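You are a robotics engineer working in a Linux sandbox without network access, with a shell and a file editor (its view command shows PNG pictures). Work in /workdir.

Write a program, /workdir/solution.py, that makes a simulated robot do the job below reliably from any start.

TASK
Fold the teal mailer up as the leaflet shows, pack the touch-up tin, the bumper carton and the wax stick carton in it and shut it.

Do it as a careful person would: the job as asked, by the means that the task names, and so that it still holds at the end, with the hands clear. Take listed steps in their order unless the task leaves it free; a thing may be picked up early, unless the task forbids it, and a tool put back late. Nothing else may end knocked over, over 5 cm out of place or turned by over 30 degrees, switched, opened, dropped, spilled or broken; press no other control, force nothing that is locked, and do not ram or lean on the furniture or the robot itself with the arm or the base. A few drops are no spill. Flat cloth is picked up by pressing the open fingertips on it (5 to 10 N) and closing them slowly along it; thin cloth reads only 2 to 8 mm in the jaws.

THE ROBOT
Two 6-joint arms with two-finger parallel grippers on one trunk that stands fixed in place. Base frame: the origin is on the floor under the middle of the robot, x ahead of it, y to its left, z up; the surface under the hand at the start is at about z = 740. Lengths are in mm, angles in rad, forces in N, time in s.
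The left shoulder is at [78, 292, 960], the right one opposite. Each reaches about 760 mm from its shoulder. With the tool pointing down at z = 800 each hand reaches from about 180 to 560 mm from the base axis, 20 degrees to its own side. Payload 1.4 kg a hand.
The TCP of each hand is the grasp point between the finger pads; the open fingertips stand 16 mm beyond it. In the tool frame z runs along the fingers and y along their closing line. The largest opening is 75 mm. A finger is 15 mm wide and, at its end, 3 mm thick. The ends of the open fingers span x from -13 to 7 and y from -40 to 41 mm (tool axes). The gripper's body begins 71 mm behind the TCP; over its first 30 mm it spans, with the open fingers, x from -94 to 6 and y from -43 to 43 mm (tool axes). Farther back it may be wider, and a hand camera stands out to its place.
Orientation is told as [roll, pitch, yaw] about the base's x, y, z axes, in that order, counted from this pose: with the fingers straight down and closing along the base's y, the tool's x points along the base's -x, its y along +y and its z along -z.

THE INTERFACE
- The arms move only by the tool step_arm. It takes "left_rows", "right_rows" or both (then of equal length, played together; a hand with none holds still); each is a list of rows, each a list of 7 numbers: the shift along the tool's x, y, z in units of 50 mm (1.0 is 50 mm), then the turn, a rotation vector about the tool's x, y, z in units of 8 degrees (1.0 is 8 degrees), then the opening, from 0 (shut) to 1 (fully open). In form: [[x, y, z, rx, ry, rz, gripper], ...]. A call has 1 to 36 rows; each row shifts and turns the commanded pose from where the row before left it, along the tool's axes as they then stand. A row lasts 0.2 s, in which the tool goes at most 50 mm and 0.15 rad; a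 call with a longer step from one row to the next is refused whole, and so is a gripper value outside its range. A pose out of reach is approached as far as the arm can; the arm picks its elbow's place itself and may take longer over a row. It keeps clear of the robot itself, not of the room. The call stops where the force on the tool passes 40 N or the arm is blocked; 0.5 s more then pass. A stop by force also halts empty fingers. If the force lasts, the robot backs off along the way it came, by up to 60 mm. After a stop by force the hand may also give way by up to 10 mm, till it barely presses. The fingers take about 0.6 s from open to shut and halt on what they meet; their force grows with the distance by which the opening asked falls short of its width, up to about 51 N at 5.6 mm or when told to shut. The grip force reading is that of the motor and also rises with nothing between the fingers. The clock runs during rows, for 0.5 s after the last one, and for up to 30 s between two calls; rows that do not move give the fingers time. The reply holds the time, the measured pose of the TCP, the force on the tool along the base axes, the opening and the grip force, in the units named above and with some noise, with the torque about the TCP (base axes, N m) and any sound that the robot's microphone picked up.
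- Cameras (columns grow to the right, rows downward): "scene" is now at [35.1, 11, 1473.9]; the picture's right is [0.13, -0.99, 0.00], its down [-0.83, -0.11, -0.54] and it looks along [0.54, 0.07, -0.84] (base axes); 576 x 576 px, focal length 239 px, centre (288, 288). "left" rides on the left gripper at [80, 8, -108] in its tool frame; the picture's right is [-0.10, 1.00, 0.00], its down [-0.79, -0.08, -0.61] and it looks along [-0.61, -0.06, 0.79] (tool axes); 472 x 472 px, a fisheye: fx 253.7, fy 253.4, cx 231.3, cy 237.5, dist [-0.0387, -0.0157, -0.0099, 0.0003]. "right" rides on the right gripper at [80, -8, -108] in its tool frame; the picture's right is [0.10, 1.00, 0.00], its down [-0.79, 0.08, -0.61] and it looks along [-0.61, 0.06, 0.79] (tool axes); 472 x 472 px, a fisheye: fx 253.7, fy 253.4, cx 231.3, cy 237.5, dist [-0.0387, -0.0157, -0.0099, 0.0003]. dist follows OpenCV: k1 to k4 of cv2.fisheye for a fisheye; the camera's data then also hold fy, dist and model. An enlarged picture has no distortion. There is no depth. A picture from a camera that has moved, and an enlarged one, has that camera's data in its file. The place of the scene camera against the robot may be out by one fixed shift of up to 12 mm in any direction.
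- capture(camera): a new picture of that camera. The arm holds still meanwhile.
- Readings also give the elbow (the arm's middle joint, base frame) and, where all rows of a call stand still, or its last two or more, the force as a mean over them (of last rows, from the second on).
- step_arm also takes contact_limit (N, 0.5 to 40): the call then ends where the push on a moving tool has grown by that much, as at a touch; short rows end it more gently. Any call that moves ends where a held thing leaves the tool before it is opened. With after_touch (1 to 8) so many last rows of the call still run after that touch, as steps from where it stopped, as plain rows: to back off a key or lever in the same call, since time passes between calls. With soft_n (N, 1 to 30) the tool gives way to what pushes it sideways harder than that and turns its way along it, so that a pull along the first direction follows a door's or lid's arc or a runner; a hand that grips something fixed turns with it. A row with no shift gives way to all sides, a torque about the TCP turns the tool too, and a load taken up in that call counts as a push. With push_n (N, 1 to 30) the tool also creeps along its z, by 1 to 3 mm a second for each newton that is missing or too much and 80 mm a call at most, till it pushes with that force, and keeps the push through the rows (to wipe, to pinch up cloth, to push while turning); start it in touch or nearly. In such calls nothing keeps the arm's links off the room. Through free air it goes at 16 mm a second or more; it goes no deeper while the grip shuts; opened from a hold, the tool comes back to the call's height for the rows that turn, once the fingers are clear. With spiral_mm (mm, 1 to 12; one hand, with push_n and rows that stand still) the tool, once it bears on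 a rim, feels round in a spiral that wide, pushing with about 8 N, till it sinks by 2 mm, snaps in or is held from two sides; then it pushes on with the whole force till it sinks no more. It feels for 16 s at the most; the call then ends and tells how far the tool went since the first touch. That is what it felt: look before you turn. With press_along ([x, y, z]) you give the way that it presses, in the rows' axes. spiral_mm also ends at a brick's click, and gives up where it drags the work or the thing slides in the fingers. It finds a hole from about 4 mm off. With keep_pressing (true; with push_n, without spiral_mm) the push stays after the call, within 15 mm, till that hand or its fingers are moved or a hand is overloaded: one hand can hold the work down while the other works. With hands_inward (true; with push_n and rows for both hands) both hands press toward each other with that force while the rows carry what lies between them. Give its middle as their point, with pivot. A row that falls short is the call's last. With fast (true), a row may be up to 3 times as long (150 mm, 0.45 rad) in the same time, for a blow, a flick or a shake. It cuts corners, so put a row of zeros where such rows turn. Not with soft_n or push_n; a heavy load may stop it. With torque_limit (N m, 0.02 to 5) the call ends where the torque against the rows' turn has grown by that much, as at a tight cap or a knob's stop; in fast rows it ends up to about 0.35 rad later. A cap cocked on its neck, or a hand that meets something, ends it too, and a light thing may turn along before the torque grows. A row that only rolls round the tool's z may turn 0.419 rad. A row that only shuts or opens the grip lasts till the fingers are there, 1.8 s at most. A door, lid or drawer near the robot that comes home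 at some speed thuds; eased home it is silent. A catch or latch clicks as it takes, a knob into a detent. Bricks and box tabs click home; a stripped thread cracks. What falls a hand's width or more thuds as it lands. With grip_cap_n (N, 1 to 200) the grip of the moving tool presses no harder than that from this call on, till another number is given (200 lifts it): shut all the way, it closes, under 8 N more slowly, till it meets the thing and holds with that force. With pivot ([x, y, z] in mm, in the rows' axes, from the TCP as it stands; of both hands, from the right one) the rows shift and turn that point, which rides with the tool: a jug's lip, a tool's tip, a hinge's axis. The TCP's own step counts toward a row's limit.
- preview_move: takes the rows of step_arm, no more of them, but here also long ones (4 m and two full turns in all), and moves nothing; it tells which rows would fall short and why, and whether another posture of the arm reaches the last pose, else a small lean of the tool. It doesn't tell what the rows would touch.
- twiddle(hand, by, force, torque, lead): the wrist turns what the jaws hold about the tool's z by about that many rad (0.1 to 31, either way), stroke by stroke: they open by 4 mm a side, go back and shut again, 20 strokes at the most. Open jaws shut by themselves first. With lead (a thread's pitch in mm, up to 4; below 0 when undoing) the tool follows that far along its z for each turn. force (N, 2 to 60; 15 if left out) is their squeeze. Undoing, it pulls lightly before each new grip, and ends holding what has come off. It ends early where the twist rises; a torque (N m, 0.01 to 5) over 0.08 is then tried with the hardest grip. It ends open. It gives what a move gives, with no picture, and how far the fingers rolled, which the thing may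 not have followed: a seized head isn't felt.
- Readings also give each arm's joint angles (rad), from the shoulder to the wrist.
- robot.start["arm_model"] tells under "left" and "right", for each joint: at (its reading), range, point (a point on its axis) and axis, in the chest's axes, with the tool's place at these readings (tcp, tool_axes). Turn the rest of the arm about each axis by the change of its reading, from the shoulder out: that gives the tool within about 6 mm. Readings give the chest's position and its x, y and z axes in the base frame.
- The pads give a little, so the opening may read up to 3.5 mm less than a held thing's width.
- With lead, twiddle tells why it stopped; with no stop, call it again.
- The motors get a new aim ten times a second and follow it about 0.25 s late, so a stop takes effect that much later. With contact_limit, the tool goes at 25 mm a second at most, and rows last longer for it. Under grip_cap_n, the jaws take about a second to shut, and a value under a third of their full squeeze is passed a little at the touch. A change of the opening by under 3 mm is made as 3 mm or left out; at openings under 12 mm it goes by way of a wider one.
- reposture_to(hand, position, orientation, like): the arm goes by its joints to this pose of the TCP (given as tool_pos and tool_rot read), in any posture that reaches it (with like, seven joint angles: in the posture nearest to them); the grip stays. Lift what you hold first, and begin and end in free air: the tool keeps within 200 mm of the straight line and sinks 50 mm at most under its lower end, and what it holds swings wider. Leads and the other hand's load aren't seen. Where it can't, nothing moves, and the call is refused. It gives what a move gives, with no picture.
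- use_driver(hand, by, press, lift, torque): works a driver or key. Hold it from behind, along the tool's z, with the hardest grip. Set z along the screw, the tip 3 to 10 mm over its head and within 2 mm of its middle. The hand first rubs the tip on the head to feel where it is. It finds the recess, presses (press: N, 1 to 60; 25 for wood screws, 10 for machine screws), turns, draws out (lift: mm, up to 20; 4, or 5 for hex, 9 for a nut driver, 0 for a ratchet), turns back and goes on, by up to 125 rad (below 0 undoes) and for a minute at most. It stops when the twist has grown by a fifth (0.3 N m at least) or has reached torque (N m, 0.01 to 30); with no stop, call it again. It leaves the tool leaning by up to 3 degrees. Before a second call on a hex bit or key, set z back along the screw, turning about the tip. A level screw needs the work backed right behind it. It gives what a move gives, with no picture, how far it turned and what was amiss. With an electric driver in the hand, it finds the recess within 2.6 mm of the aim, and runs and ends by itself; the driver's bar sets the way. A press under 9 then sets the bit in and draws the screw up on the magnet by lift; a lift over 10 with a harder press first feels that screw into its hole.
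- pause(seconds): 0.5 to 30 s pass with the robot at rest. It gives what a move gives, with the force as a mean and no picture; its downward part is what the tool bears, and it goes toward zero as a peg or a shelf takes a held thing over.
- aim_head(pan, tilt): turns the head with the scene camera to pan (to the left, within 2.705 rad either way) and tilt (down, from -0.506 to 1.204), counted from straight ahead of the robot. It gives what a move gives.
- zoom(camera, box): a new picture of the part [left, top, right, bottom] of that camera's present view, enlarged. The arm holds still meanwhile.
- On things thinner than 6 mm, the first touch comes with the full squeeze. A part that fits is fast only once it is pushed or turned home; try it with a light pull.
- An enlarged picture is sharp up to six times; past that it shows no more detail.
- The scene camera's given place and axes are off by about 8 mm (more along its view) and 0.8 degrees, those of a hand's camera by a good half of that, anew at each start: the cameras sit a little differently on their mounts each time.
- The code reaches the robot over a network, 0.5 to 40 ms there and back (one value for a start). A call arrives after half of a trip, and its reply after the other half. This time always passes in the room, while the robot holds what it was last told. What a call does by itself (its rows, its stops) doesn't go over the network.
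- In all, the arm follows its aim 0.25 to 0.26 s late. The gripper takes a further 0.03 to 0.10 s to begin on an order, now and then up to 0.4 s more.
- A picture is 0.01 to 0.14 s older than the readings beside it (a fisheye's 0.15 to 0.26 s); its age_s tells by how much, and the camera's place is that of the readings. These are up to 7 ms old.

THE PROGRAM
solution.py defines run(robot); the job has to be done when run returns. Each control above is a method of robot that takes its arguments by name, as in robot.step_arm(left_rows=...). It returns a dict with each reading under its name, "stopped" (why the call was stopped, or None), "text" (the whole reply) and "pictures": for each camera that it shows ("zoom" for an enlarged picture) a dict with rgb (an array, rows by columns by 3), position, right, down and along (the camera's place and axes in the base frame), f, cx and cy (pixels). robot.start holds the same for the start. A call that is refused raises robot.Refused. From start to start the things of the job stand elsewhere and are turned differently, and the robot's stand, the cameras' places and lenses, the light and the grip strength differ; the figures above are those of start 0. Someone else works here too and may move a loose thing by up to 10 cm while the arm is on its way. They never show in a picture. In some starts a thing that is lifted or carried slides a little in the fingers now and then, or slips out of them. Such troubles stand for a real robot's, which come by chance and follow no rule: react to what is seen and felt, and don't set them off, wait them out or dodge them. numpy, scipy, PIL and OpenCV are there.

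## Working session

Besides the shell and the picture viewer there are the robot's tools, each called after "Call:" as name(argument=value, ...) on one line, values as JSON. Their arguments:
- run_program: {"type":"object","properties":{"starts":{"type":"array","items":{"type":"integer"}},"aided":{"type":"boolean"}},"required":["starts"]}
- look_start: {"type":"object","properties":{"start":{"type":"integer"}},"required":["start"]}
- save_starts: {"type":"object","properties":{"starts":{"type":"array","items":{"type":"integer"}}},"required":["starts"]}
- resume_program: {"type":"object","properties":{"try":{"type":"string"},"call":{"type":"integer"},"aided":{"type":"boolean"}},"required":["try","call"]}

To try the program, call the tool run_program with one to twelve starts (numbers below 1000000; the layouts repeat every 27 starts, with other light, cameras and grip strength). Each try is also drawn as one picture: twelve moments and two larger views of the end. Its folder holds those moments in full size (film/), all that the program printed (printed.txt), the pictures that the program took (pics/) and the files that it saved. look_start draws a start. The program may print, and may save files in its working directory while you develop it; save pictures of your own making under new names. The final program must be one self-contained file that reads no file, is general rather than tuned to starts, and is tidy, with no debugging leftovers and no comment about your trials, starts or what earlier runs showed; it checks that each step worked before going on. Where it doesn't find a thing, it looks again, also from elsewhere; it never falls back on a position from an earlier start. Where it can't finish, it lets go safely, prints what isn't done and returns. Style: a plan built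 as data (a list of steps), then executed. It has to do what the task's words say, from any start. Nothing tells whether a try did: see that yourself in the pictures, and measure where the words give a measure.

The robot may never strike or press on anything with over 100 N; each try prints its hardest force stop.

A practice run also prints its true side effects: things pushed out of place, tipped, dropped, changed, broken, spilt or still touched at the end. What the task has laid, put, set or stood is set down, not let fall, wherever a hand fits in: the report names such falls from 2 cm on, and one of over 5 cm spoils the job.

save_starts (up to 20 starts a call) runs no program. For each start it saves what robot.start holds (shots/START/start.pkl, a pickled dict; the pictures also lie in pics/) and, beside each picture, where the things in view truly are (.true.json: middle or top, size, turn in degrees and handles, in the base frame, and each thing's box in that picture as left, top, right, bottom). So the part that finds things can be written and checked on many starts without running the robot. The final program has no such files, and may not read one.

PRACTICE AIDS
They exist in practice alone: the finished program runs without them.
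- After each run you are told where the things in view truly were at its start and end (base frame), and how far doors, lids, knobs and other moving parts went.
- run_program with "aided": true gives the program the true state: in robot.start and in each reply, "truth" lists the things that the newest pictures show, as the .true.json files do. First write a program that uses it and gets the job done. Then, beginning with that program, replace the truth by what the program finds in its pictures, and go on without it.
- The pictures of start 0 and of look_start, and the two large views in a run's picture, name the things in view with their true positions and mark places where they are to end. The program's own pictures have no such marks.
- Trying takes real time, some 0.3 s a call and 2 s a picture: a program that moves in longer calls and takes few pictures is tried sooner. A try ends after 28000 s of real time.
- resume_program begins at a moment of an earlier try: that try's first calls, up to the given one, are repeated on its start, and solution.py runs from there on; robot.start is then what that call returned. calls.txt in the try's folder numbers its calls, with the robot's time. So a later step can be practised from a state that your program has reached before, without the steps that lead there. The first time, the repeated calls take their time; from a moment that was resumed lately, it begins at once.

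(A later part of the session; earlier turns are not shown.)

```bash
cd /workdir && cat src/4_robot.py
```

```text
# ---- The arms ----

TIP = vec(2, 0, 16)  # the end of the shut fingers, in the tool's frame
OPEN = 75
FINGERTIP = vec(5.3, 39, 14.6)  # the corner of an open finger that the hand's camera sees, and its outlines in pixels
FINGERTIP_OUTLINES = {-1: [(-19, 27), (-2.2, 1.3), (0, 0), (2.4, 1.5), (6.7, 17), (7.2, 40)],
                      1: [(0, 40), (-2.9, 8), (-2.3, 1.5), (0, 0), (2.3, 1.3), (22, 28.5)]}


class Chain:
    """The kinematics of an arm, with errors of its joints' readings (`bias`) and of its place (`shift`)."""

    def __init__(self, model, chest):
        self.joints = [i for i, (low, high) in enumerate(model['range']) if high > low]
        self.zero, self.limits, points, axes = (np.array(model[key])[self.joints]
                                                for key in ('at', 'range', 'point', 'axis'))
        self.points, self.axes = points + chest, axes / norm(axes, axis=1)[:, None]
        self.tool = pose(from_axes(model['tool_axes']), np.add(model['tcp'], chest))
        self.comfortable = self.limits[:, 0] + vec(3, 3, 27, 3, 3, 3) * DEG, self.limits[:, 1] - 3 * DEG
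        self.bias, self.shift = np.zeros(6), np.zeros(3)

    def forward(self, q):
        """The tool's pose, its Jacobian and a point on each joint's axis."""
        X, axes, points = pose(p=self.shift), [], []
        for axis, point, angle in zip(self.axes, self.points, q + self.bias - self.zero):
            axes.append(X[:3, :3] @ axis)
            points.append(apply(X, point))
            R = rotation(axis * angle)
            X = X @ pose(R, point - R @ point)
        X, axes, points = X @ self.tool, np.array(axes), np.array(points)
        return X, np.vstack([np.cross(axes, X[:3, 3] - points).T, axes.T]), points

    def inverse(self, goal, q, tip=(0, 0, 0), limited=True):
        """Joint angles for a pose and the error left. Out of reach, the point `tip` keeps its place and the tool leans."""
        low, high = self.comfortable if limited else (q - 9, q + 9)
        q, weights = np.clip(q, low, high), vec(1, 1, 1, 40, 40, 40)
        for _ in range(60):
            X, J, _ = self.forward(q)
            error = np.r_[apply(goal, tip) - apply(X, tip), rotvec_of(goal @ inv(X))]
            J = np.vstack([J[:3] - skew(X[:3, :3] @ tip) @ J[3:], J[3:]]) * weights[:, None]
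            for _ in range(4):
                step = np.linalg.solve(J.T @ J + np.eye(6), J.T @ (weights * error))
                stuck = (q <= low) & (step < 0) | (q >= high) & (step > 0)
                if not stuck.any():
                    break
                J[:, stuck] = 0
            q = np.clip(q + step * min(1, .3 / (np.abs(step).max() + 1e-12)), low, high)
            if np.abs(step).max() < 1e-4:
                break
        return q, norm(np.r_[error[:3], error[3:] / DEG])


def hand_parts(hand, gap):
    """The gripper as convex bodies in the tool's frame."""
    side = -SIDE[hand]
    sections = [cuboid(xs, (gap / 2, gap / 2 + thickness), (z,)) for xs, thickness, z in
                (((-2, 5), 3, 16), ((-32, 6), 10, -28), ((-62, 6), 24, -57), ((-82, 6), 24, -57), ((-82, 6), 24, -71))]
    fingers = [np.vstack(sections[k:k + 2]) * (1, sign, 1) for sign in (1, -1) for k in (0, 1, 3)]
    body = [cuboid((-88, 5), (-43, 43), (-68, -88)), cylinder((-43.5, 0, -88), (-43.5, 0, -190), 29)]
    camera = [cylinder((-20, 0, -132), (85, 8 * side, -118), 6, 4),
              cuboid((-12, 12), (-12, 12), (-24, 0)) @ turn('y', -37.7).T + (80, 8 * side, -108)]
    return fingers + body, camera + [cuboid((-94, -65), (-13, 13), (-85, -112))]


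class Way:
    """A waypoint of the right hand; the left hand takes its mirror image.

    The tool's point `tip` goes to `at`, by `step` in a row at most. There the tool has the orientation `R` and the
    opening `gap` (None: as before) and exerts `force`, and the card's `creases` should have the given angles.
    """

    def __init__(self, at, R, gap=None, force=(0, 0, 0), tip=TIP, creases=None, step=25):
        self.at, self.R, self.gap, self.force, self.tip = vec(*at), R, gap, vec(*force), vec(*tip)
        self.creases, self.step = creases or {}, step

    def moved(self, shift, step=25):
        return Way(self.at + shift, self.R, self.gap, tip=self.tip, step=step)

    def of(self, hand):
        """The pose of the tip, the tip in the tool's frame and the force, for this hand."""
        across, tool = mirror(hand), vec(1, SIDE[hand], 1)
        return pose(across[:, None] * self.R * tool, self.at * across), self.tip * tool, self.force * across


class Arm:
    """One arm. Its soft joints are sent ahead of their goal by what friction, weight and the wanted force take."""

    STIFFNESS = vec(80, 80, 80, 12, 10, 10) * 1000  # N mm per rad

    def __init__(self, hand, start):
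        self.hand, side = hand, -SIDE[hand]
        self.motors, self.chain = (Chain(start['arm_model'][hand], start['chest position']) for _ in range(2))
        self.mount = pose(from_axes([(-.097 * side, .995, 0), (-.787, -.077 * side, -.612), (-.609, -.06 * side, .791)]),
                          (80, 8 * side, -108))
        self.calibrated = False
        self.read(start)
        self.home = self.goal = self.q
        self.sent, self.opening, self.tip = self.now, self.gap, TIP
        self.lead, self.load = np.zeros(6), np.zeros(3)

    @property
    def now(self):
        return self.chain.forward(self.q)[0]

    @property
    def wanted(self):
        return self.chain.forward(self.goal)[0]

    def read(self, reply):
        R = Rotation.from_euler('xyz', reply[f'{self.hand}_tool_rot']).as_matrix() @ DOWNWARD
        rough = np.array(reply[f'{self.hand}_joint angles'])[self.motors.joints]
        self.q = self.motors.inverse(pose(R, reply[f'{self.hand}_tool_pos']), rough, limited=False)[0]
        self.gap = reply[f'{self.hand}_finger_gap']

    def lag(self):
        """How far each joint trails its command when it turns down and when it turns up."""
        X, J, points = self.chain.forward(self.goal)
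        torque = np.zeros(6)
        for centre, mass, n in ((apply(X, (-35, 0, -110)), 1, 6), (points[3], .6, 3), (points[2], .9, 2)):
            torque[:n] += mass * 9.81e-3 * np.sum(np.cross(centre - points, (0, 0, -1)) * J[3:].T, 1)[:n]
        friction = vec(8.2, 6.7, 9.4, 13.6, 14.7, 14.3) + vec(0, 2.6, 2.3, 7.7, 15.8, 0) * np.abs(torque)
        sag = vec(0, .6, .3, 3.5, 11.4, 0) * torque
        return (-friction - sag) / 1000, (friction - sag) / 1000

    def command(self):
        """The pose and the opening to send for the present goal."""
        X, J, _ = self.chain.forward(self.goal)
        torque = J.T @ np.r_[self.load, np.cross(X[:3, :3] @ self.tip, self.load)]
        q = np.clip(self.goal + self.lead + torque / self.STIFFNESS, *(self.chain.limits + (.01, -.01)).T)
        return self.motors.forward(q)[0], self.opening

    def follow(self, X):
        """Takes a pose as the new goal and gives its command."""
        before, self.goal = self.goal, self.chain.inverse(X, self.goal, self.tip)[0]
        (low, high), lead = self.lag(), self.lead + 8 * (self.goal - before)
        self.lead = np.where(self.goal > before, np.minimum(lead, high), np.maximum(lead, low))
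        return self.command()

    def trim(self):
        """Gives a command that makes up for what the joints still miss of their goal."""
        error, (low, high) = self.goal - self.q, self.lag()
        lead = np.select([error > .0012, error < -.0012],
                         [np.maximum(self.lead + error, high), np.minimum(self.lead + error, low)], self.lead)
        self.lead = np.clip(lead, 2 * low, 2 * high)
        return self.command()

    def halt(self):
        """Takes the place where the arm has stopped as its goal."""
        self.goal, self.load = self.q, np.zeros(3)
        self.lead = self.motors.inverse(self.sent, self.q, limited=False)[0] - self.q

    def parts(self, q=None, gap=None):
        """The arm as convex bodies: those that its own camera sees, and the others, with the upper arm last."""
        X, J, points = self.chain.forward(self.q if q is None else q)
        seen, unseen = ([apply(X, part) for part in parts] for parts in hand_parts(self.hand, self.gap if gap is None else gap))
        wrist, pitch_axis, yaw_axis = apply(X, (-43.5, 0, -185)), J[3:, 3], J[3:, 4]
        out = yaw_axis * np.sign((wrist - points[3]) @ yaw_axis)
        return seen, unseen + [cylinder(wrist + 32 * out, wrist + 92 * out, 36) + 6 * X[:3, 2],
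                               cylinder(wrist - 45 * out, wrist + 45 * out, 25),
                               cylinder(points[3] - 33 * pitch_axis, points[3] + 33 * pitch_axis, 33),
                               cylinder(points[2], points[3], 30), cylinder(points[1], points[2], 35)]

    def parts_at(self, way, frame):
        """The corners of the forearm and hand at a waypoint; None if that is out of reach or too near the stand."""
        X, tip, _ = way.of(self.hand)
        q, error = self.chain.inverse(frame @ X @ pose(p=-tip), self.home, tip)
        corners = np.vstack(sum(self.parts(q, OPEN), [])[:-1])
        return corners if error < 1 and not ((corners[:, 0] < 197) & (corners[:, 2] < 920)).any() else None

    def calibrate(self, picture):
        """Corrects the camera's place on the hand by where it shows the open fingertips."""
        view, side = View(picture, self.mount), -SIDE[self.hand]
        shade = np.log(cv2.GaussianBlur(view.rgb[..., 1].astype(np.float32), (0, 0), .6) + 10)
        tips, pixels, clearness = np.array([FINGERTIP * (1, sign, 1) for sign in (-1, 1)]), [], []
        for sign, pixel in zip((-1, 1), view.pixels(tips)):
            points, normals = [], []
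            for a, b in itertools.pairwise(np.array(FINGERTIP_OUTLINES[sign * side]) * (side, 1)):
                count = int(min(norm(b - a) / 2 + 3, 10))
                points += [a + (b - a) * (i + .5) / count for i in range(count)]
                normals += [(b - a)[::-1] * (side, -side) / norm(b - a)] * count
            for span, step in ((20, 1), (1, .1)):
                trials = pixel + np.array(list(itertools.product(np.arange(-span, span + .01, step), repeat=2)))
                edge = trials[:, None] + points
                score = np.clip(view.sample(shade, edge + normals) - view.sample(shade, edge - normals), -.2, .9).mean(1)
                pixel = trials[score.argmax()]
            pixels.append(pixel)
            clearness.append(score.max())
        fit = least_squares(lambda shift: (view.pixels(tips - shift) - pixels).ravel(), np.zeros(3))
        if min(clearness) > .25 and np.abs(fit.fun).max() < 1.5:
            self.mount, self.calibrated = pose(p=fit.x) @ self.mount, True


# ---- The robot and what it knows ----

class Bot:
    """Moves and looks. A Kalman filter holds the errors of the mailer's place (3) and of each arm (6 joints, 3 shifts)."""

    def __init__(self, robot):
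        self.robot = robot
        self.arms = {hand: Arm(hand, robot.start) for hand in HANDS}
        for hand, arm in self.arms.items():
            arm.calibrate(robot.start['pictures'][hand])
        self.head_error = np.eye(4)
        self.errors = np.zeros(21)
        self.covariance = np.diag(np.r_[1, 1, .01, np.tile(np.r_[vec(.7, 1, 1, 3, 3, 4) * DEG, 6, 4, 3], 2)] ** 2)
        self.mailer, self.angles = None, dict.fromkeys(CREASES, 0.)
        self.site = None  # where the mailer is to lie
        self.near_limit = self.far_limit = None  # the table is known to be free between these distances
        self.items, self.packed, self.latched = {}, set(), set()
        self.hold = self.carried = None
        self.clicks = 0

    def where(self, hand):
        """The hand's tip in the mailer's frame, in the right hand's terms."""
        arm = self.arms[hand]
        return apply(inv(self.mailer) @ arm.now, arm.tip) * mirror(hand)

    def miss(self, hand, frame=None):
        """How far the hand's tip is from its goal, in the right hand's terms."""
        arm, frame = self.arms[hand], self.mailer if frame is None else frame
        return (apply(arm.now, arm.tip) - apply(arm.wanted, arm.tip)) @ frame[:3, :3] * mirror(hand)

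    def angle(self, hand, crease):
        return self.angles[crease if crease in PANELS else f'{hand} {crease}']

    def shape(self, hand, panel, **creases):
        """The pose of a panel in the right hand's terms, with some creases at other angles than now."""
        name, = sided(hand, {panel: None})
        flip = pose(np.diag(mirror(hand)))
        return flip @ fold({**self.angles, **sided(hand, creases)})[name] @ flip

    def take(self, reply):
        self.clicks += str(reply.get('heard')).count('click')
        for arm in self.arms.values():
            arm.read(reply)

    def wait(self, seconds):
        self.take(self.robot.pause(seconds=seconds))

    def go(self, hand, *ways, **how):
        """Moves one hand, or 'both' alike, through waypoints."""
        self.move({h: ways for h in HANDS if hand in (h, 'both')}, **how)

    def move(self, paths, frame=None, settle=1, trim=0, **options):
        """Moves the hands through their waypoints in step, rests for `settle` rows and trims up to `trim` times."""
        frame, commands = self.mailer if frame is None else frame, {hand: [] for hand in paths}
        for ways in zip(*paths.values()):
            legs, rows = [], 1
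            for hand, way in zip(paths, ways):
                arm = self.arms[hand]
                X, arm.tip, force = way.of(hand)
                start, end = arm.wanted @ pose(p=arm.tip), frame @ X
                rows = max(rows, math.ceil(norm(end[:3, 3] - start[:3, 3]) / way.step - .01),
                           math.ceil(norm(rotvec_of(inv(start) @ end)) / DEG / 6 - .01))
                legs.append((arm, start, end, arm.opening if way.gap is None else way.gap, frame[:3, :3] @ force))
                self.angles.update(sided(hand, way.creases))
            for arm, start, end, gap, force in legs:
                for t, opening, load in zip(sweep(0, 1, rows), sweep(arm.opening, gap, rows), sweep(arm.load, force, rows)):
                    arm.opening, arm.load = opening, load
                    commands[arm.hand].append(arm.follow(blend(start, end, t) @ pose(p=-arm.tip)))
        self.send({hand: rows + rows[-1:] * settle for hand, rows in commands.items()}, **options)
        for _ in range(trim):
            if astray := [hand for hand in paths if norm(self.miss(hand, frame)) > 1]:
                self.send({hand: [self.arms[hand].trim()] * 2 for hand in astray})

    def send(self, commands, **options):
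        """Plays equally long lists of commanded poses and openings, as rows that the robot accepts."""
        done, count = 0, len(next(iter(commands.values())))
        while done < count:
            rows, sent, numbers = {h: [] for h in commands}, {h: [self.arms[h].sent] for h in commands}, []
            while done < count and len(numbers) < 36:
                moves = {hand: inv(sent[hand][-1]) @ commands[hand][done][0] for hand in commands}
                parts = math.ceil(max(max(norm(X[:3, 3]) / 49, norm(rotvec_of(X)) / .148, .1) for X in moves.values()))
                for hand, X in moves.items():
                    shift, twist = X[:3, 3] / parts, rotvec_of(X) / parts
                    sent[hand].append(sent[hand][-1] @ pose(rotation(twist), shift))
                    rows[hand].append(np.r_[shift / 50, twist / (8 * DEG), np.clip(commands[hand][done][1] / OPEN, 0, 1)].tolist())
                numbers.append(done)
                done += parts == 1
            reply = self.robot.step_arm(**{f'{hand}_rows': x for hand, x in rows.items()}, **options)
            self.take(reply)
            stop, fell_short = reply['stopped'] or '', self.note_sent(reply, sent)
            if 'left the tool' in stop:  # card that springs from the fingers ends a call too
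                done = min(numbers[int(re.search(r'row (\d+)', stop)[1]) - 1] + 1, count - 1)
            elif stop or fell_short:
                for hand, arm in self.arms.items():
                    if hand in commands or f'({hand} hand)' in stop:
                        arm.halt()
                raise Trouble('a hand was held up')

    def note_sent(self, reply, sent):
        """Keeps track of the pose that each arm was last told; true if a row fell short."""
        reports = {hand: re.search(r'row (\d+):.*?short by ([\d.]+) mm and ([\d.]+) rad',
                                   reply.get(f'{hand} hand out of reach, approached as far as the arm can', ''))
                   for hand in sent}
        last = min(int(report[1]) if report else len(sent[hand]) - 1 for hand, report in reports.items())
        for hand, report in reports.items():
            arm, (before, after) = self.arms[hand], sent[hand][last - 1:last + 1]
            if report and int(report[1]) == last:
                shift, twist = norm(after[:3, 3] - before[:3, 3]), norm(rotvec_of(inv(before) @ after)) + 1e-9
                missing = float(report[2]) / shift if shift > 100 * twist else float(report[3]) / twist
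                after = blend(before, after, max(1 - missing, 0))
            arm.sent = after
        for hand, arm in self.arms.items():
            if reply['stopped'] and (hand in sent or f'({hand} hand)' in reply['stopped']):
                arm.sent = arm.motors.forward(arm.q)[0]
        return any(reports.values())

    def reposture(self, hand, way, frame):
        """Sends an arm to a waypoint by its joints; whatever stopped it before, its command is then known again."""
        arm = self.arms[hand]
        X, arm.tip, arm.load = way.of(hand)
        arm.goal = arm.chain.inverse(frame @ X @ pose(p=-arm.tip), arm.home, arm.tip)[0]
        arm.lead = np.mean(arm.lag(), 0)
        sent, like = arm.command()[0], np.zeros(7)
        like[arm.motors.joints] = arm.goal
        orientation = Rotation.from_matrix(sent[:3, :3] @ DOWNWARD).as_euler('xyz')
        self.take(self.robot.reposture_to(hand=hand, position=sent[:3, 3].tolist(), orientation=orientation.tolist(),
                                          like=like.tolist()))
        arm.sent = sent

    def view(self, hand):
        """A new picture from a hand's camera."""
        arm, picture = self.arms[hand], self.robot.capture(camera=hand)['pictures'][hand]
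        if not arm.calibrated and arm.gap > OPEN - 1:
            arm.calibrate(picture)
        return View(picture, arm.now @ arm.mount, sum(self.arms[OTHER[hand]].parts(), []), arm.parts()[0])

    def head_view(self, centre, half_width):
        """A new enlarged picture from the head, of so many pixels to either side of a point."""
        whole = self.robot.capture(camera='scene')['pictures']['scene']
        u, v = View(whole, self.head_error @ camera_pose(whole)).pixels(centre)
        box = np.clip([u - half_width, v - half_width, u + half_width, v + half_width], 0, len(whole['rgb']))
        picture = self.robot.zoom(camera='scene', box=box.tolist())['pictures']['zoom']
        parts = [part for arm in self.arms.values() for part in sum(arm.parts(), [])]
        return View(picture, self.head_error @ camera_pose(picture), parts)

    def align_head(self, view):
        """Corrects the head camera's pose by where it shows the mailer."""
        fit = refine(view, inv(view.pose) @ self.mailer, np.diag(np.repeat([12, DEG], 3) ** 2), self.angles, self.slack())
        if agreement(fit) > .45:
            corrected = self.mailer @ inv(fit.pose)
            self.head_error, view.pose = corrected @ inv(view.pose) @ self.head_error, corrected

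    def slack(self):
        return {name: .5 if abs(angle) < 1 else 1 if name in self.fast() else 3 for name, angle in self.angles.items()}

    def fast(self):
        """The creases that latched side walls hold fast, with their angles."""
        held = {'outer': 90, 'top': 81, 'inner': 99, 'front ear': 90, 'back ear': 90, 'front': 89.5, 'back': 89}
        return {name: angle for hand in self.latched for name, angle in sided(hand, held).items()}

    def doubt(self, distance, angle):
        self.covariance[:3, :3] += np.diag(vec(distance, distance, angle * DEG) ** 2)

    def place(self, mailer):
        """Takes a rough pose for the mailer and forgets the last one."""
        self.mailer, self.covariance[:3], self.covariance[:, :3] = mailer, 0, 0
        self.doubt(15, 2)

    def look(self, hand, loose=(), moved=1.5):
        """Looks at the mailer with a hand's camera, and searches round it if it is not as expected."""
        if not self.observe(hand, self.view(hand), loose, moved, enough=.6):
            view, expected = self.view(hand), self.mailer
            found = search(view, self.angles, expected, 130, 30)
            if not self.observe(hand, view, loose, 2 * moved, start=found) or not close(self.mailer, expected, 25, 8):
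                raise Trouble('the mailer is not as expected')

    def observe(self, hand, view, loose=(), moved=1.5, start=None, enough=.45):
        """Corrects the mailer's place, its creases and the arm's errors by a picture; false if they do not fit it.

        `loose` tells by how many degrees some creases may be off, and `moved` how far the mailer may have slid.
        """
        arm, slack = self.arms[hand], {**self.slack(), **sided(hand, dict(loose))}
        own = slice(3, 12) if hand == 'left' else slice(12, 21)
        self.doubt(moved, moved / 3)
        tool, J, _ = arm.chain.forward(arm.q)
        back = view.pose[:3, :3].T

        def twist_about(point):
            return np.block([[back, -back @ skew(view.pose[:3, 3] - point)], [0 * back, back]])

        H = np.zeros((6, 21))
        H[:, :3] = twist_about(self.mailer[:3, 3])[:, [0, 1, 5]]
        H[:, own] = -twist_about(tool[:3, 3]) @ np.c_[J, np.eye(6, 3)]
        backlash = twist_about(apply(tool, TIP)) * np.repeat([1.3, .4 * DEG], 3)
        spread = H @ self.covariance @ H.T + backlash @ backlash.T
        fit = best_fit(view, self.mailer, spread, self.angles, slack, start)
        if agreement(fit) < enough:
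            return False
        gain = self.covariance @ H.T @ inv(spread)
        change = gain @ fit.twist
        self.covariance -= gain @ (spread - fit.covariance) @ gain.T
        self.errors += change
        self.mailer = flat(*(self.mailer[:2, 3] + change[:2]), yaw_of(self.mailer) + change[2] / DEG)
        for each, part in zip(self.arms.values(), change[3:].reshape(2, 9)):
            each.chain.bias, each.chain.shift = each.chain.bias + part[:6], each.chain.shift + part[6:]
        # Whatever the filter leaves unexplained is taken up by the shift, so that the tip is right where it is now.
        arm.chain.shift = self.errors[own][6:].copy()
        arm.chain.shift += apply(self.mailer @ inv(arm.mount @ fit.pose), arm.tip) - apply(arm.now, arm.tip)
        self.angles.update({name: fit.angles[name] for name in CREASES
                            if slack[name] > 1 and fit.spread[name] < .7 * slack[name]})
        return True
```

```bash
cd /workdir && cat src/5_folding.py
```

```text
# ---- Holding the mailer ----

READY = Way((230, -30, 190), aim(300, 30, 180))
ASIDE = Way((430, 210, 210), aim(270, 10, 60))  # over the desk, out of the head camera's way


class Anchor:
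    """A hand that presses the mailer onto the table. Spreading its fingers props the walls up from inside."""

    def __init__(self, hand, at, R, gap, force=22, approach=90, spread=None, level=0):
        self.hand, self.at, self.R, self.gap = hand, at, R, gap
        self.force, self.approach, self.spread, self.level = force, approach, spread, level

    def over(self, height, back=0, **more):
        return Way(vec(*self.at, self.level + height) - back * self.R[:, 2], self.R, **more)

    def pressing(self, share=1, against=(0, 0, 0)):
        return self.over(2, force=(.4 * against[0], -.4 * against[1], -self.force * share))

    def take(self, bot):
        bot.go(self.hand, self.over(0, self.approach, gap=self.gap), settle=2)
        bot.look(self.hand)
        bot.go(self.hand, self.over(0, 25), settle=2)
        bot.observe(self.hand, bot.view(self.hand), moved=1)
        bot.go(self.hand, self.over(3, 6, step=8), settle=0, trim=2 * (self.level > 0))
        if self.spread:
            bot.go(self.hand, self.over(8, gap=self.spread, step=2), settle=2, trim=1)
            bot.angles.update({wall: min(bot.angles[wall], 85) for wall in ('front', 'back')})
        bot.go(self.hand, self.over(2, step=3), *[self.pressing(t * t) for t in sweep(.2, 1, 8)])

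    def release(self, bot):
        bot.go(self.hand, *[self.pressing(t * t) for t in np.linspace(.8, .2, 5)], self.over(6),
               self.over(10, gap=self.gap, step=2), self.over(0, self.approach))


def tuck_way(bot, gap, back=0, down=0, step=25, **creases):
    """The fingers round the tuck flap."""
    X = fold({**bot.angles, **creases})['tuck']
    y, z = X[:3, 2], -X[:3, :3] @ (*cos_sin(50), 0)
    return Way(apply(X, (50, 251, 0)) - back * z, np.c_[np.cross(y, z), y, z], gap, (0, 0, -down),
               creases=creases, step=step)


class LidHold:
    """A hand that takes the upright tuck flap between its fingers and bears down on it."""

    def __init__(self, hand):
        self.hand = hand

    def take(self, bot):
        bot.go(self.hand, Way((150, -70, 170), aim(325, 28, 150), 50), settle=2)
        bot.look(self.hand, {'lid': 3, 'tuck': 3}, moved=3)
        bot.go(self.hand, tuck_way(bot, 50, 120), tuck_way(bot, 50), tuck_way(bot, 14), trim=3)
        bot.go(self.hand, tuck_way(bot, 0), settle=4)
        if bot.arms[self.hand].gap < .5:
            raise Trouble('the tuck flap is not between the fingers')
        bot.go(self.hand, tuck_way(bot, 0, down=3), tuck_way(bot, 0, down=6))

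    def release(self, bot):
        bot.go(self.hand, tuck_way(bot, 0), tuck_way(bot, 20), tuck_way(bot, 40), tuck_way(bot, 40, 110))


def braced(bot, hand, *ways, **how):
    """Moves a hand while the one that holds the mailer down pushes back against it."""
    bot.move({hand: ways, bot.hold.hand: [bot.hold.pressing(against=way.force) for way in ways]}, **how)


def firmly(bot, hand, ways, extra=(0, 0, 0)):
    """Goes through waypoints one by one, leaning harder on whatever holds the hand back; gives that extra force."""
    for way in ways:
        way.force = way.force + extra
        braced(bot, hand, way, settle=0)
        if norm(bot.miss(hand)) > 20:
            raise Trouble('the card does not give way')
        extra = np.clip(extra - .15 * bot.miss(hand), -5, 5)
    return extra


# ---- Raising the walls ----

EDGES = {'wing': (152.5, 186, 0), 'inner': (247.5, -5, 0)}


def edge_height(bot, hand, panel):
    return apply(bot.shape(hand, panel), EDGES[panel])[2] - HALF_CARD


def lift_edge(bot, hand, panel, goal, top, tilt=0):
    """Bends a flat wing or inner wall up to the angle `top`, and further, until its edge rests `goal` over the table.

    The inner face of an open finger bears on the edge and keeps pushing along the panel while it swings up.
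    """
    edge, loose = vec(*EDGES[panel]), {panel: 12}
    radius = edge[0] - (92.4 if panel == 'wing' else 177.2)
    bending = 1.05 * np.ptp(CORNERS[f'right {panel}'][:, 1]) / radius  # the force at which the crease gives
    moved = 2

    def way(angle, beyond=0, above=0, push=0, bend=0, down=0, deep=0, **more):
        c, s = cos_sin(angle)
        along, across = vec(c, 0, s), vec(-s, 0, c)
        at = edge + (-radius, 0, above - 1 + min(angle / 5, 2)) + (radius + beyond) * along
        R = aim(270, 8 + deep, 180) @ turn('y', -np.interp(angle, (10, 40), (0, tilt)))
        gap = np.interp(angle, (20, 60), (OPEN, 55))
        return Way(at, R, gap, bend * across - push * along - (0, 0, down), (3, -gap / 2, 16 - deep), **more)

    bot.go(hand, way(0, 9, 90))
    for _ in range(6):
        bot.go(hand, way(0, 12, 19 + edge_height(bot, hand, panel)), settle=2)
        bot.look(hand, loose if panel == 'wing' else {**loose, 'outer': 3, 'top': 3}, moved)
        height, moved = edge_height(bot, hand, panel), 2
        if height > goal:
            bot.go(hand, way(0, 20, 100))
            return
        now = max(math.asin(height / radius) / DEG, 0)
        down, deep = (4, 0) if now < 3 else (0, min(height, 9))
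        push = 8 if deep < 5 else 5
        bot.go(hand, way(now, 7, 8, deep=deep, step=7), way(now, 7, down=down / 2, deep=deep, step=3),
               way(now, 7, down=down, deep=deep), trim=0 if down else 2)
        braced(bot, hand, *[way(now, 7 - 7 * t, 0, (push + .75 * down) * t, 0, down, deep) for t in sweep(0, 1, 8)])
        braced(bot, hand, way(now, 0, 0, push + down / 2, 0, down / 2, deep), way(now, 0, 0, push, 0, down / 4, deep),
               settle=0)
        for low, high in itertools.pairwise(np.linspace(now, top, math.ceil((top - now) / 24) + 1)):
            braced(bot, hand, *[way(a, 0, 0, push, bending * min((a - now) / 15, 1), 0, deep, step=4, creases={panel: a})
                                for a in sweep(low, high, 4)], settle=0)
            if bot.miss(hand)[::2] @ cos_sin(high) < -18:  # the finger has slipped over the edge
                moved = 5
                break
        else:
            bot.wait(2)
            top += 4
        braced(bot, hand, way(high, 0, 0, 4, bending, deep=deep), way(high, deep=deep),
               way(high, 10 + deep, deep=deep, step=8),
               way(high / 2, 14 + deep, deep=deep, creases={panel: max(now, (high - 12) / 2)}))
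    raise Trouble('the edge would not come up')


def wing_way(back, out=24, below=0, gap=0, force=0, base=0, wing=33, **more):
    """The fingers round the lid's raised wing; `base` is how far the base stands up from the front crease."""
    give, crease = min(back / 3, 5), vec(0, -56.4, HALF_CARD)
    X = pose(turn('x', base), crease) @ pose(p=-crease)
    X = X @ fold({'back': back - give, 'lid': give, 'right wing': wing})['right wing']
    y, z = X[:3, 2], -X[:3, :3] @ (*cos_sin(np.interp(back + base, (0, 30, 100), (-15, 5, 45))), 0)
    return Way(apply(X, (92.4 + out, 186, -HALF_CARD - below)), np.c_[np.cross(y, z), y, z], gap, y * force,
               (3, -max(gap, 3) / 2, 16), **more)


def take_wing(bot, hand):
    """Slips a finger under the raised wing and pinches it lightly."""
    back = bot.angles['back']
    bot.go(hand, wing_way(back, 110, 0, 40, wing=45), wing_way(back, 85, 14, 40), settle=2)
    bot.look(hand, {'wing': 8, 'back': 6} if back > 5 else {'wing': 8})
    back = bot.angles['back'] + bot.angles['lid']
    room, droop = min(back / 3, 10), 60 * math.sin(max(33 - bot.angle(hand, 'wing'), 0) * DEG)
    bot.go(hand, wing_way(back, 66, 7 + room + droop, 40, step=8), wing_way(back, 40, 6 + room, 40, step=6),
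           *[wing_way(back, 24, 3 + room * t, gap, step=4) for t, gap in ((1, 40), (.6, 26), (.1, 12))])
    bot.go(hand, wing_way(back), settle=6, grip_cap_n=12)
    if bot.arms[hand].gap < 1:
        raise Trouble('the wing is not between the fingers')


def leave_wing(bot, hand, back, base=0):
    bot.go(hand, wing_way(back, 24, 6, 20, base=base), wing_way(back, 24, 12, 36, base=base), settle=2, grip_cap_n=200)
    bot.go(hand, wing_way(back, 100, 14, 40, base=base, creases={'wing': 32}), settle=2)


def raise_back(bot, hand, top=104):
    """Swings the lid and the back wall up by a wing of the lid."""
    take_wing(bot, hand)
    bot.go(hand, *[wing_way(a, force=2, step=10, creases={'back': a, 'wing': 33})
                   for a in sweep(bot.angles['back'], top, 15)])
    bot.wait(3)
    bot.go(hand, *[wing_way(a, creases={'back': a}) for a in sweep(top, .47 * top, 5)])
    leave_wing(bot, hand, .47 * top)
    bot.look(hand, {'back': 10, 'lid': 6, 'wing': 8})


def raise_front(bot, hand, top=60):
    """Swings the rest of the blank up round the front wall, which is held flat; laid down again, that stands up."""
    take_wing(bot, hand)
    back, rest = bot.angles['back'], .4 * top
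    for low, high in ((0, 25), (25, top)):
        bot.go(hand, *[wing_way(back - min(a / 3, 6), force=1.5, base=a, step=10) for a in sweep(low, high, 6)])
    bot.wait(4)
    bot.go(hand, *[wing_way(back + 4, base=a) for a in sweep(top, rest, 3)])
    leave_wing(bot, hand, back + 4, rest)
    bot.hold.release(bot)
    bot.hold, bot.angles['front'] = None, rest
    bot.look(OTHER[hand], {'front': 10, 'back': 6}, moved=6)


def back_way(angle, clear=0, u=78, **more):
    """A shut finger behind the lid, when the back wall has this angle."""
    radius, (c, s), off = np.interp(angle, (0, 40, 120, 150), (128, 120, 120, 105)), cos_sin(angle), clear + 5
    yaw = np.interp(angle, (0, 15, 50, 90, 150), (-22, -18, -5, 5, 0))
    return Way((u, 56.5 + radius * c + off * s, max(5, radius * s - off * c)), turn('z', yaw) @ aim(270, 56, 180), 0, **more)


def press_wall(bot, hand, wall, u, R):
    """Presses a wall that lies folded over the base down hard, so that its crease sets at a right angle."""
    sign = 1 if wall == 'back' else -1

    def way(angle, force):
        c, s = cos_sin(angle)
        return Way((u, sign * (56.4 + 57 * c + 4.5 * s), 57 * s - 4.5 * c), R, 0, (0, -sign * min(.6 * force, 4), -force))

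    def reached():
        _, v, z = bot.where(hand)
        return math.atan2(z - HALF_CARD - 3, sign * v - 56.4) / DEG

    bot.go(hand, *map(way, np.linspace(141, 150, 12), np.linspace(3, 23, 12)), settle=10)
    for force in (25.5, 26.5, 28, 30):
        bot.go(hand, way(152, force), settle=12)
        if reached() > 165:
            break
    bot.wait(3)
    bot.angles.update({f'{h} {wall} ear': np.interp(reached(), (145, 154, 166), (0, -15, -41)) for h in HANDS})
    bot.go(hand, *[way(152, force * t) for t in (.8, .6, .4, .2)], way(145, 0))


def crease_back(bot, hand):
    """A shut finger bends the back wall over by the lid, then slides down onto the wall and presses it."""
    def way(angle, radius, u, R, force=0):
        c, s = cos_sin(angle)
        return Way((u, 56.5 + radius * c + 5 * s, radius * s - 5 * c), R, 0, (0, -s * force, c * force),
                   creases={'back': angle}, step=12)

    over = ((114, 115, 78, aim(295, 45, 195)), (131, 100, 62, aim(305, 30, 215)),
            (139, 80, 48, aim(310, 18, 208)), (142, 60, 40, aim(310, 14, 205)))
    bot.go(hand, back_way(bot.angles['back'], 15, 200), back_way(bot.angles['back'], 15, 170), settle=2)
    bot.look(hand, {'back': 8})
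    now = bot.angles['back']
    bot.go(hand, back_way(now, 15))
    bot.go(hand, *[back_way(a, creases={'back': a}) for a in sweep(now, 100, 5)])
    for angle, radius, u, R in over:
        bot.go(hand, way(angle, radius, u, R, 2 * (radius > 90)), settle=0)
    press_wall(bot, hand, 'back', u, R)
    bot.go(hand, *[way(angle - 5, *rest) for angle, *rest in over[::-1]], back_way(100, creases={'back': 96}),
           back_way(84), back_way(84, 0, 180), settle=2)
    bot.look(hand, {'back': 10, 'lid': 6, 'left back ear': 12, 'right back ear': 12})


def push_wing(bot, hand, out, goal):
    """Pushes on a wing of the lid from in front, `out` from its crease, until the creases have the angles `goal`."""
    def way(share, clear=0, aside=0, **more):
        creases = {name: now[name] + (angle - now[name]) * share for name, angle in goal.items()}
        at = apply(bot.shape(hand, 'wing', **creases), (92.4 + out, 186, HALF_CARD + 4 + clear))
        return Way(at + (aside, 0, 0), aim(350, 48, 112), 0, creases=creases, **more)

    now = {name: bot.angle(hand, name) for name in goal}
    bot.go(hand, way(0, 25, 70), way(0, 22), settle=2)
    bot.look(hand, {'back': 4, 'lid': 3, 'wing': 6})
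    now = {name: bot.angle(hand, name) for name in goal}
    bot.go(hand, way(0, 4), *[way(t, step=8) for t in sweep(0, 1, 4)], settle=5)
    bot.go(hand, way(.5, step=10), way(0, 15), settle=2)
    bot.angles.update(sided(hand, way(.7).creases))
    bot.look(hand, {'back': 8, 'lid': 5, 'wing': 12})


def crease_front(bot, hand, u=-20):
    """A shut finger takes the raised front wall by its edge, bends it over and presses it down."""
    def way(angle, clear=0, force=0, **more):
        (c, s), (cos, sin), off = cos_sin(angle), cos_sin(max(angle, 90)), clear + 4.5
        R = aim(350, np.interp(angle, (60, 140), (7, 22)), np.interp(angle, (60, 140), (90, 125)))
        at = u, -56.4 - 69 * c + 12 * cos - off * sin, max(69 * s - 12 * sin - off * cos, 4)
        return Way(at, R, 0, (0, force * s, force * c), **more)

    first = way(bot.angles['front'], 8)
    bot.go(hand, first.moved((0, 0, 90)), first.moved((0, 0, 30)), settle=2)
    bot.look(hand, {'front': 8})
    now = bot.angles['front']
    bot.go(hand, way(now, 8, step=8), way(now))
    for low, high in ((now, 90), (90, 140)):
        if low < high:
            braced(bot, hand, *[way(a, force=3, step=10, creases={'front': a}) for a in sweep(low, high, 7)])
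    press_wall(bot, hand, 'front', u, way(140).R)
    braced(bot, hand, *[way(a, creases={'front': max(a, 96)}) for a in sweep(145, 82, 5)])
    bot.go(hand, way(82, 5).moved((0, 0, 60)), settle=2)
    bot.look(hand, {'front': 8, 'left front ear': 12, 'right front ear': 12})


def straighten(bot, hand, wall):
    """Pushes the front or the back wall upright from outside; any further, and it would bar the inner wall's way."""
    def way(angle, clear=0, away=0, force=0, **more):
        if wall == 'back':
            return back_way(angle, clear, 78 + .9 * away, force=(0, -force, 0), **more)
        R, at = aim(270, 56, 180), vec(90, -77.5 - 69 * cos_sin(angle)[0] - clear, 49)
        return Way(at - away * R[:, 2], R, 0, (0, force, 0), **more)

    near, top = (100, 88) if wall == 'back' else (60, 87)
    bot.go(hand, way(bot.angles[wall], 14, 150), way(bot.angles[wall], 14, near), settle=2)
    bot.look(hand, {wall: 6})
    for _ in range(3):
        now = bot.angles[wall]
        if now > 86.5:
            break
        bot.go(hand, way(now, 14), way(now, 3, step=6))
        firmly(bot, hand, [way(a, force=1, creases={wall: min(a, 88)}) for a in (*sweep(now, top, 3), top)])
        bot.go(hand, way(top), way(80, 10, step=6), way(80, 10, near), settle=2)
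        bot.look(hand, {wall: 6})
        top += 88.5 - bot.angles[wall]
    bot.go(hand, way(80, 10, 150))


# ---- Ears, wings and side walls ----

Flap = namedtuple('Flap', 'crease v radii aims clear top force pushes_from loose')
LOW_AIMS = ((275, 58, 178), (270, 58, 172), (270, 58, 165), (275, 58, 170))
HIGH_AIMS = ((280, 58, 180), (272, 58, 148), (270, 56, 110), (270, 54, 100))
FLAPS = {'front ear': Flap(100, -78.4, (44, 33, 42), LOW_AIMS, 12, 155, 1.2, 100, {'front': 4}),
         'back ear': Flap(100, 85.4, (44, 33, 42), HIGH_AIMS, 12, 155, 1.2, 100, {'back': 4}),
         'wing': Flap(92.4, 186, (46, 38, 46), HIGH_AIMS, 14, 160, 2, 15, {'lid': 3})}


def fold_flap(bot, hand, name):
    """A shut finger sweeps an ear or a wing round its crease, far enough that it springs back to a right angle."""
    flap = FLAPS[name]

    def way(angle, clear=0, back=0, force=0, **more):
        X = bot.shape(hand, name, **{name: angle})
        R = aim(*[np.interp(angle, (0, 45, 90, 150), values) for values in zip(*flap.aims)])
        off = HALF_CARD + 4 + clear + np.interp(angle, (-45, 0), (8, 0))
        at = apply(X, (flap.crease + np.interp(angle, (0, 90, 140), flap.radii), flap.v, -off))
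        return Way(at - back * R[:, 2], R, 0, X[:3, 2] * force, **more)

    now = bot.angle(hand, name)
    bot.go(hand, way(now, flap.clear, 130), way(now, flap.clear, 55), settle=2)
    bot.look(hand, {name: 6, **flap.loose})
    now, rest = bot.angle(hand, name), .575 * flap.top
    bot.go(hand, way(now, 12, step=12))
    stops = [now] + [a for a in (min(now + 50, 50), 95) if a > now + 5] + [flap.top]
    for low, high in itertools.pairwise(stops):
        bot.go(hand, *[way(a, force=flap.force * (a > flap.pushes_from), step=8, creases={name: a})
                       for a in sweep(low, high, 5)])
    bot.wait(3)
    bot.go(hand, *[way(a, step=10, creases={name: max(a, rest)}) for a in sweep(flap.top, rest - 10, 5)],
           way(rest - 10, 6, 40), way(rest - 10, 6, 70), settle=2)
    bot.look(hand, {name: 10, **flap.loose})


def turn_side(bot, hand, v):
    """Raises a side wall; one finger then holds it up while the other turns the inner wall over the ears."""
    def creases(outer, bend):
        top = np.interp(bend, (40, 55, 125, 140), (8, 15, 80, 88))
        return {'outer': outer, 'top': top, 'inner': bend - top}

    def point(outer, bend, along, off=0):
        return apply(bot.shape(hand, 'inner', **creases(outer, bend)), (179.2 + along, v, -HALF_CARD - off))

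    def way(at, lean=57, gap=0, inward=0, down=0, **more):
        return Way(at, turn('y', lean) @ aim(270, 30, 90), gap, (-inward, 0, -down), (2, gap / 2, 16), **more)

    def rising(outer, along, gap, bend=40):
        inward, up = 2.5 * cos_sin(65 - outer)
        return way(point(outer, bend, along, 1), 57, gap, inward, -up, step=8, creases=creases(outer, bend))

    def turning(bend, along):
        at = point(90, bend, along)
        span = at - (104.8, v, min(np.interp(bend, (55, 125), (60, 54)), at[2]))  # from the finger on the outer wall
        inward, down = (np.interp(bend, (55, 90, 125, 150, 180), x) for x in ((6.5, 4.5, 2.5, 1, 0), (3, 7, 6.5, 4, 2)))
        return way(at, math.atan2(span[2], -span[0]) / DEG, norm(span) + np.interp(bend, (115, 137), (4, 0)),
                   inward, down, step=8, creases=creases(90, bend))

    def embracing(outer):
        at = apply(bot.shape(hand, 'outer', outer=outer), (157, v, -HALF_CARD))
        return way(at + turn('y', 57) @ (-OPEN, 0, 0), 57, OPEN, 2, step=8, creases={'outer': outer})

    outer, bend = bot.angle(hand, 'outer'), bot.angle(hand, 'top') + bot.angle(hand, 'inner')
    rises = [rising(*x) for x in ((8, 12, 0), (20, 12, 0), (35, 12, 0), (50, 12, 0), (63, 12, 6), (74, 12, 16),
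                                  (83, 12, 26, 48)) if x[0] > min(outer, 60) - 10]
    turns = [turning(*x) for x in ((55, 12), (70, 12), (81, 13), (92, 14), (103, 15), (114, 16), (125, 17), (135, 22),
                                   (139, 33), (140, 45), (141, 48), (153, 48), (163, 48)) if x[0] > min(bend, 125) - 10]
    if outer < 15:  # under the raised edge
        u, _, z = apply(bot.shape(hand, 'inner'), EDGES['inner'])
        bot.go(hand, way((290, v, 90)), way((275, v, 30), step=15), settle=2)
        bot.go(hand, way((max(u, 230) + 14, v, 7), step=5), way((max(u - z, 200), v, 6), step=6),
               way(point(0, 50, 30, 1), step=5), way(point(0, 50, 12, 1), step=5))
    else:  # up to a wall that has sprung half open
        if bend > 80:
            rises = [embracing(angle) for angle in np.linspace(outer - 8, 88, 5)]
        bot.go(hand, rises[0].moved((70, 0, 70)), rises[0].moved((45, 0, 0)), rises[0].moved((0, 0, 0), 6))
    firmly(bot, hand, turns, firmly(bot, hand, rises))


def roll_side(bot, hand, v=-8):
    """Rolls a side wall over the ears, pinches its two layers and wipes down them until both tabs have clicked."""
    def way(z, gap, down=0, u=100, **more):
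        return Way((u, v, z), aim(270, 30, 90), gap, (0, 0, -down), **more)

    if bot.angle(hand, 'outer') > 80 and bot.angle(hand, 'top') + bot.angle(hand, 'inner') > 150:
        bot.go(hand, way(110, 50).moved((0, -40, 0)), way(75, 50, u=92), way(28, 50, u=92, step=8))
    else:
        bot.clicks = 0
        turn_side(bot, hand, v)
    bot.go(hand, way(28, 20, u=98, step=3), way(30, 0), settle=8, grip_cap_n=28)
    for grip in (8, 11, 14):
        bot.go(hand, way(30, 14, step=3), settle=3, grip_cap_n=200)
        bot.go(hand, way(30, 0), settle=8, grip_cap_n=grip)
        for z, down in ((26, 5), (22, 10), (19, 14), (18, 17)):
            bot.go(hand, way(z, 0, down, step=2), settle=4)
            if bot.clicks > 1 or bot.where(hand)[2] < 17:
                break
        z = bot.where(hand)[2]
        bot.go(hand, *[way(z, 0, down * t) for t in (.75, .5, .25, 0)], settle=2)
        bot.go(hand, way(z, 16), settle=3)
        if bot.clicks > 1:
            bot.latched.add(hand)
            bot.angles.update(bot.fast())
            break
    bot.go(hand, way(28, 24, u=99), settle=2, grip_cap_n=200)
    bot.go(hand, way(100, 24, u=99).moved((0, -40, 0)), settle=2)


# ---- Shutting the lid ----

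def bend_tuck(bot, hand):
    """The hand that holds the tuck flap turns it round its crease, and holds the lid back against that."""
    lid = max(bot.angles['lid'], 0) + 2
    for tuck in sweep(bot.angles['tuck'], 82, 4):
        way = tuck_way(bot, 0, down=5, step=8, lid=min(lid, 5), tuck=tuck)
        way.force[1] = .5
        bot.go(hand, way)
        if norm(bot.miss(hand)) > 22:
            raise Trouble('the tuck flap does not bend')


def shut_lid(bot, hand):
    """Takes the bent tuck flap over from the other hand, steers it in behind the front wall and presses the lid home.

    The fingers straddle the corner between lid and flap, so that their opening sets the angle of the two.
    """
    def leaning(lid):
        return turn('x', np.clip(lid - 20, -12, 34)) @ aim(0, 28, 180)

    def straddling(lid, tuck, clear=0, down=0, back=0, step=6):
        X, R = fold({**bot.angles, 'lid': lid, 'tuck': tuck}), leaning(lid)
        on_tuck, sign = apply(X['tuck'], (0, 281, -HALF_CARD - clear)), np.sign(R[1, 1])
        on_lid, normal = apply(X['lid'], (0, 235, -HALF_CARD - clear)), X['lid'][:3, 2]
        gap = min((on_lid - on_tuck) @ normal / (sign * R[:, 1] @ normal), OPEN)
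        return Way(on_tuck, R, gap, (0, back, -down), (2, -sign * gap / 2, 16), {'lid': lid, 'tuck': tuck}, step)

    def pressing(lid, tilt, gap, force, clear=0):
        X, R = bot.shape(hand, 'lid', lid=lid), turn('x', tilt) @ aim(0, 28, 180)
        return Way(apply(X, (0, 195, -HALF_CARD - clear)), R, gap, X[:3, 2] * force,
                   (2, np.sign(R[1, 1]) * gap / 2, 16), {'lid': lid}, 5)

    other, loose = OTHER[hand], {'lid': 5, 'tuck': 5}
    bot.go(hand, Way((170, 0, 240), aim(330, 28, 180), 45),
           straddling(bot.angles['lid'], bot.angles['tuck'], 45, step=25), settle=2)
    bot.look(hand, loose)
    lid, tuck = bot.angles['lid'], bot.angles['tuck']
    bot.go(hand, straddling(lid, tuck, 6), trim=2)
    bot.go(hand, straddling(lid, tuck + 2, 0, 2), straddling(lid, tuck + 2, 0, 4.5, 1), settle=2)
    bot.go(other, tuck_way(bot, 0), tuck_way(bot, 20), settle=3)
    out = tuck_way(bot, 20, 42, step=10)
    bot.go(other, out, out.moved((75, 0, 10), 15), out.moved((130, 0, 30)), READY)
    bot.hold = Anchor(other, (101, -25), aim(330, 45, 180), 0, force=12, level=72)
    bot.hold.take(bot)
    bot.look(hand, loose)
    for down, goal in ((4.5, 113), (5.5, 116), (7, 119), (8, 122)):
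        lid = bot.angles['lid']
        for tuck in sweep(bot.angles['tuck'], goal, 4):
            lid += 1
            bot.go(hand, straddling(lid, tuck, 0, down, 2 * (tuck < 105)), settle=3, grip_cap_n=12)
        bot.look(hand, loose)
        if bot.angles['tuck'] > 110:
            break
    else:
        raise Trouble('the tuck flap would not clear the front wall')
    tuck = bot.angles['tuck']
    for lid in (*sweep(bot.angles['lid'], 60, 4), 64, 68, 72):
        c, s = cos_sin(lid)
        bot.go(hand, straddling(lid, tuck + 3, 0, 4 * c + 1.5 * s, 4 * s - 1.5 * c), settle=3)
        if norm(bot.miss(hand)[1:]) > 22:
            raise Trouble('the lid does not follow')
        if bot.where(hand)[2] < 79:
            break
    bot.go(hand, pressing(66, 28, 54, 5), pressing(70, 15, 70, 5), settle=2)
    for lid, force in ((76, 6), (84, 6), (90, 6), (92, 7)):
        bot.go(hand, pressing(lid, 5, 70, force), settle=3)
    bot.wait(3)
    bot.go(hand, *[pressing(90, 5, 70, *x) for x in ((4, 0), (0, 0), (0, 10), (0, 60))], settle=3)
    bot.angles['tuck'] = 88
    bot.hold.release(bot)
    bot.hold = None
    bot.go('both', READY)
    bot.wait(8)
    bot.go(hand, Way((170, -60, 110), aim(340, 45, 170)), settle=2)
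    bot.look(hand, {'lid': 12, 'tuck': 4}, moved=5)
```

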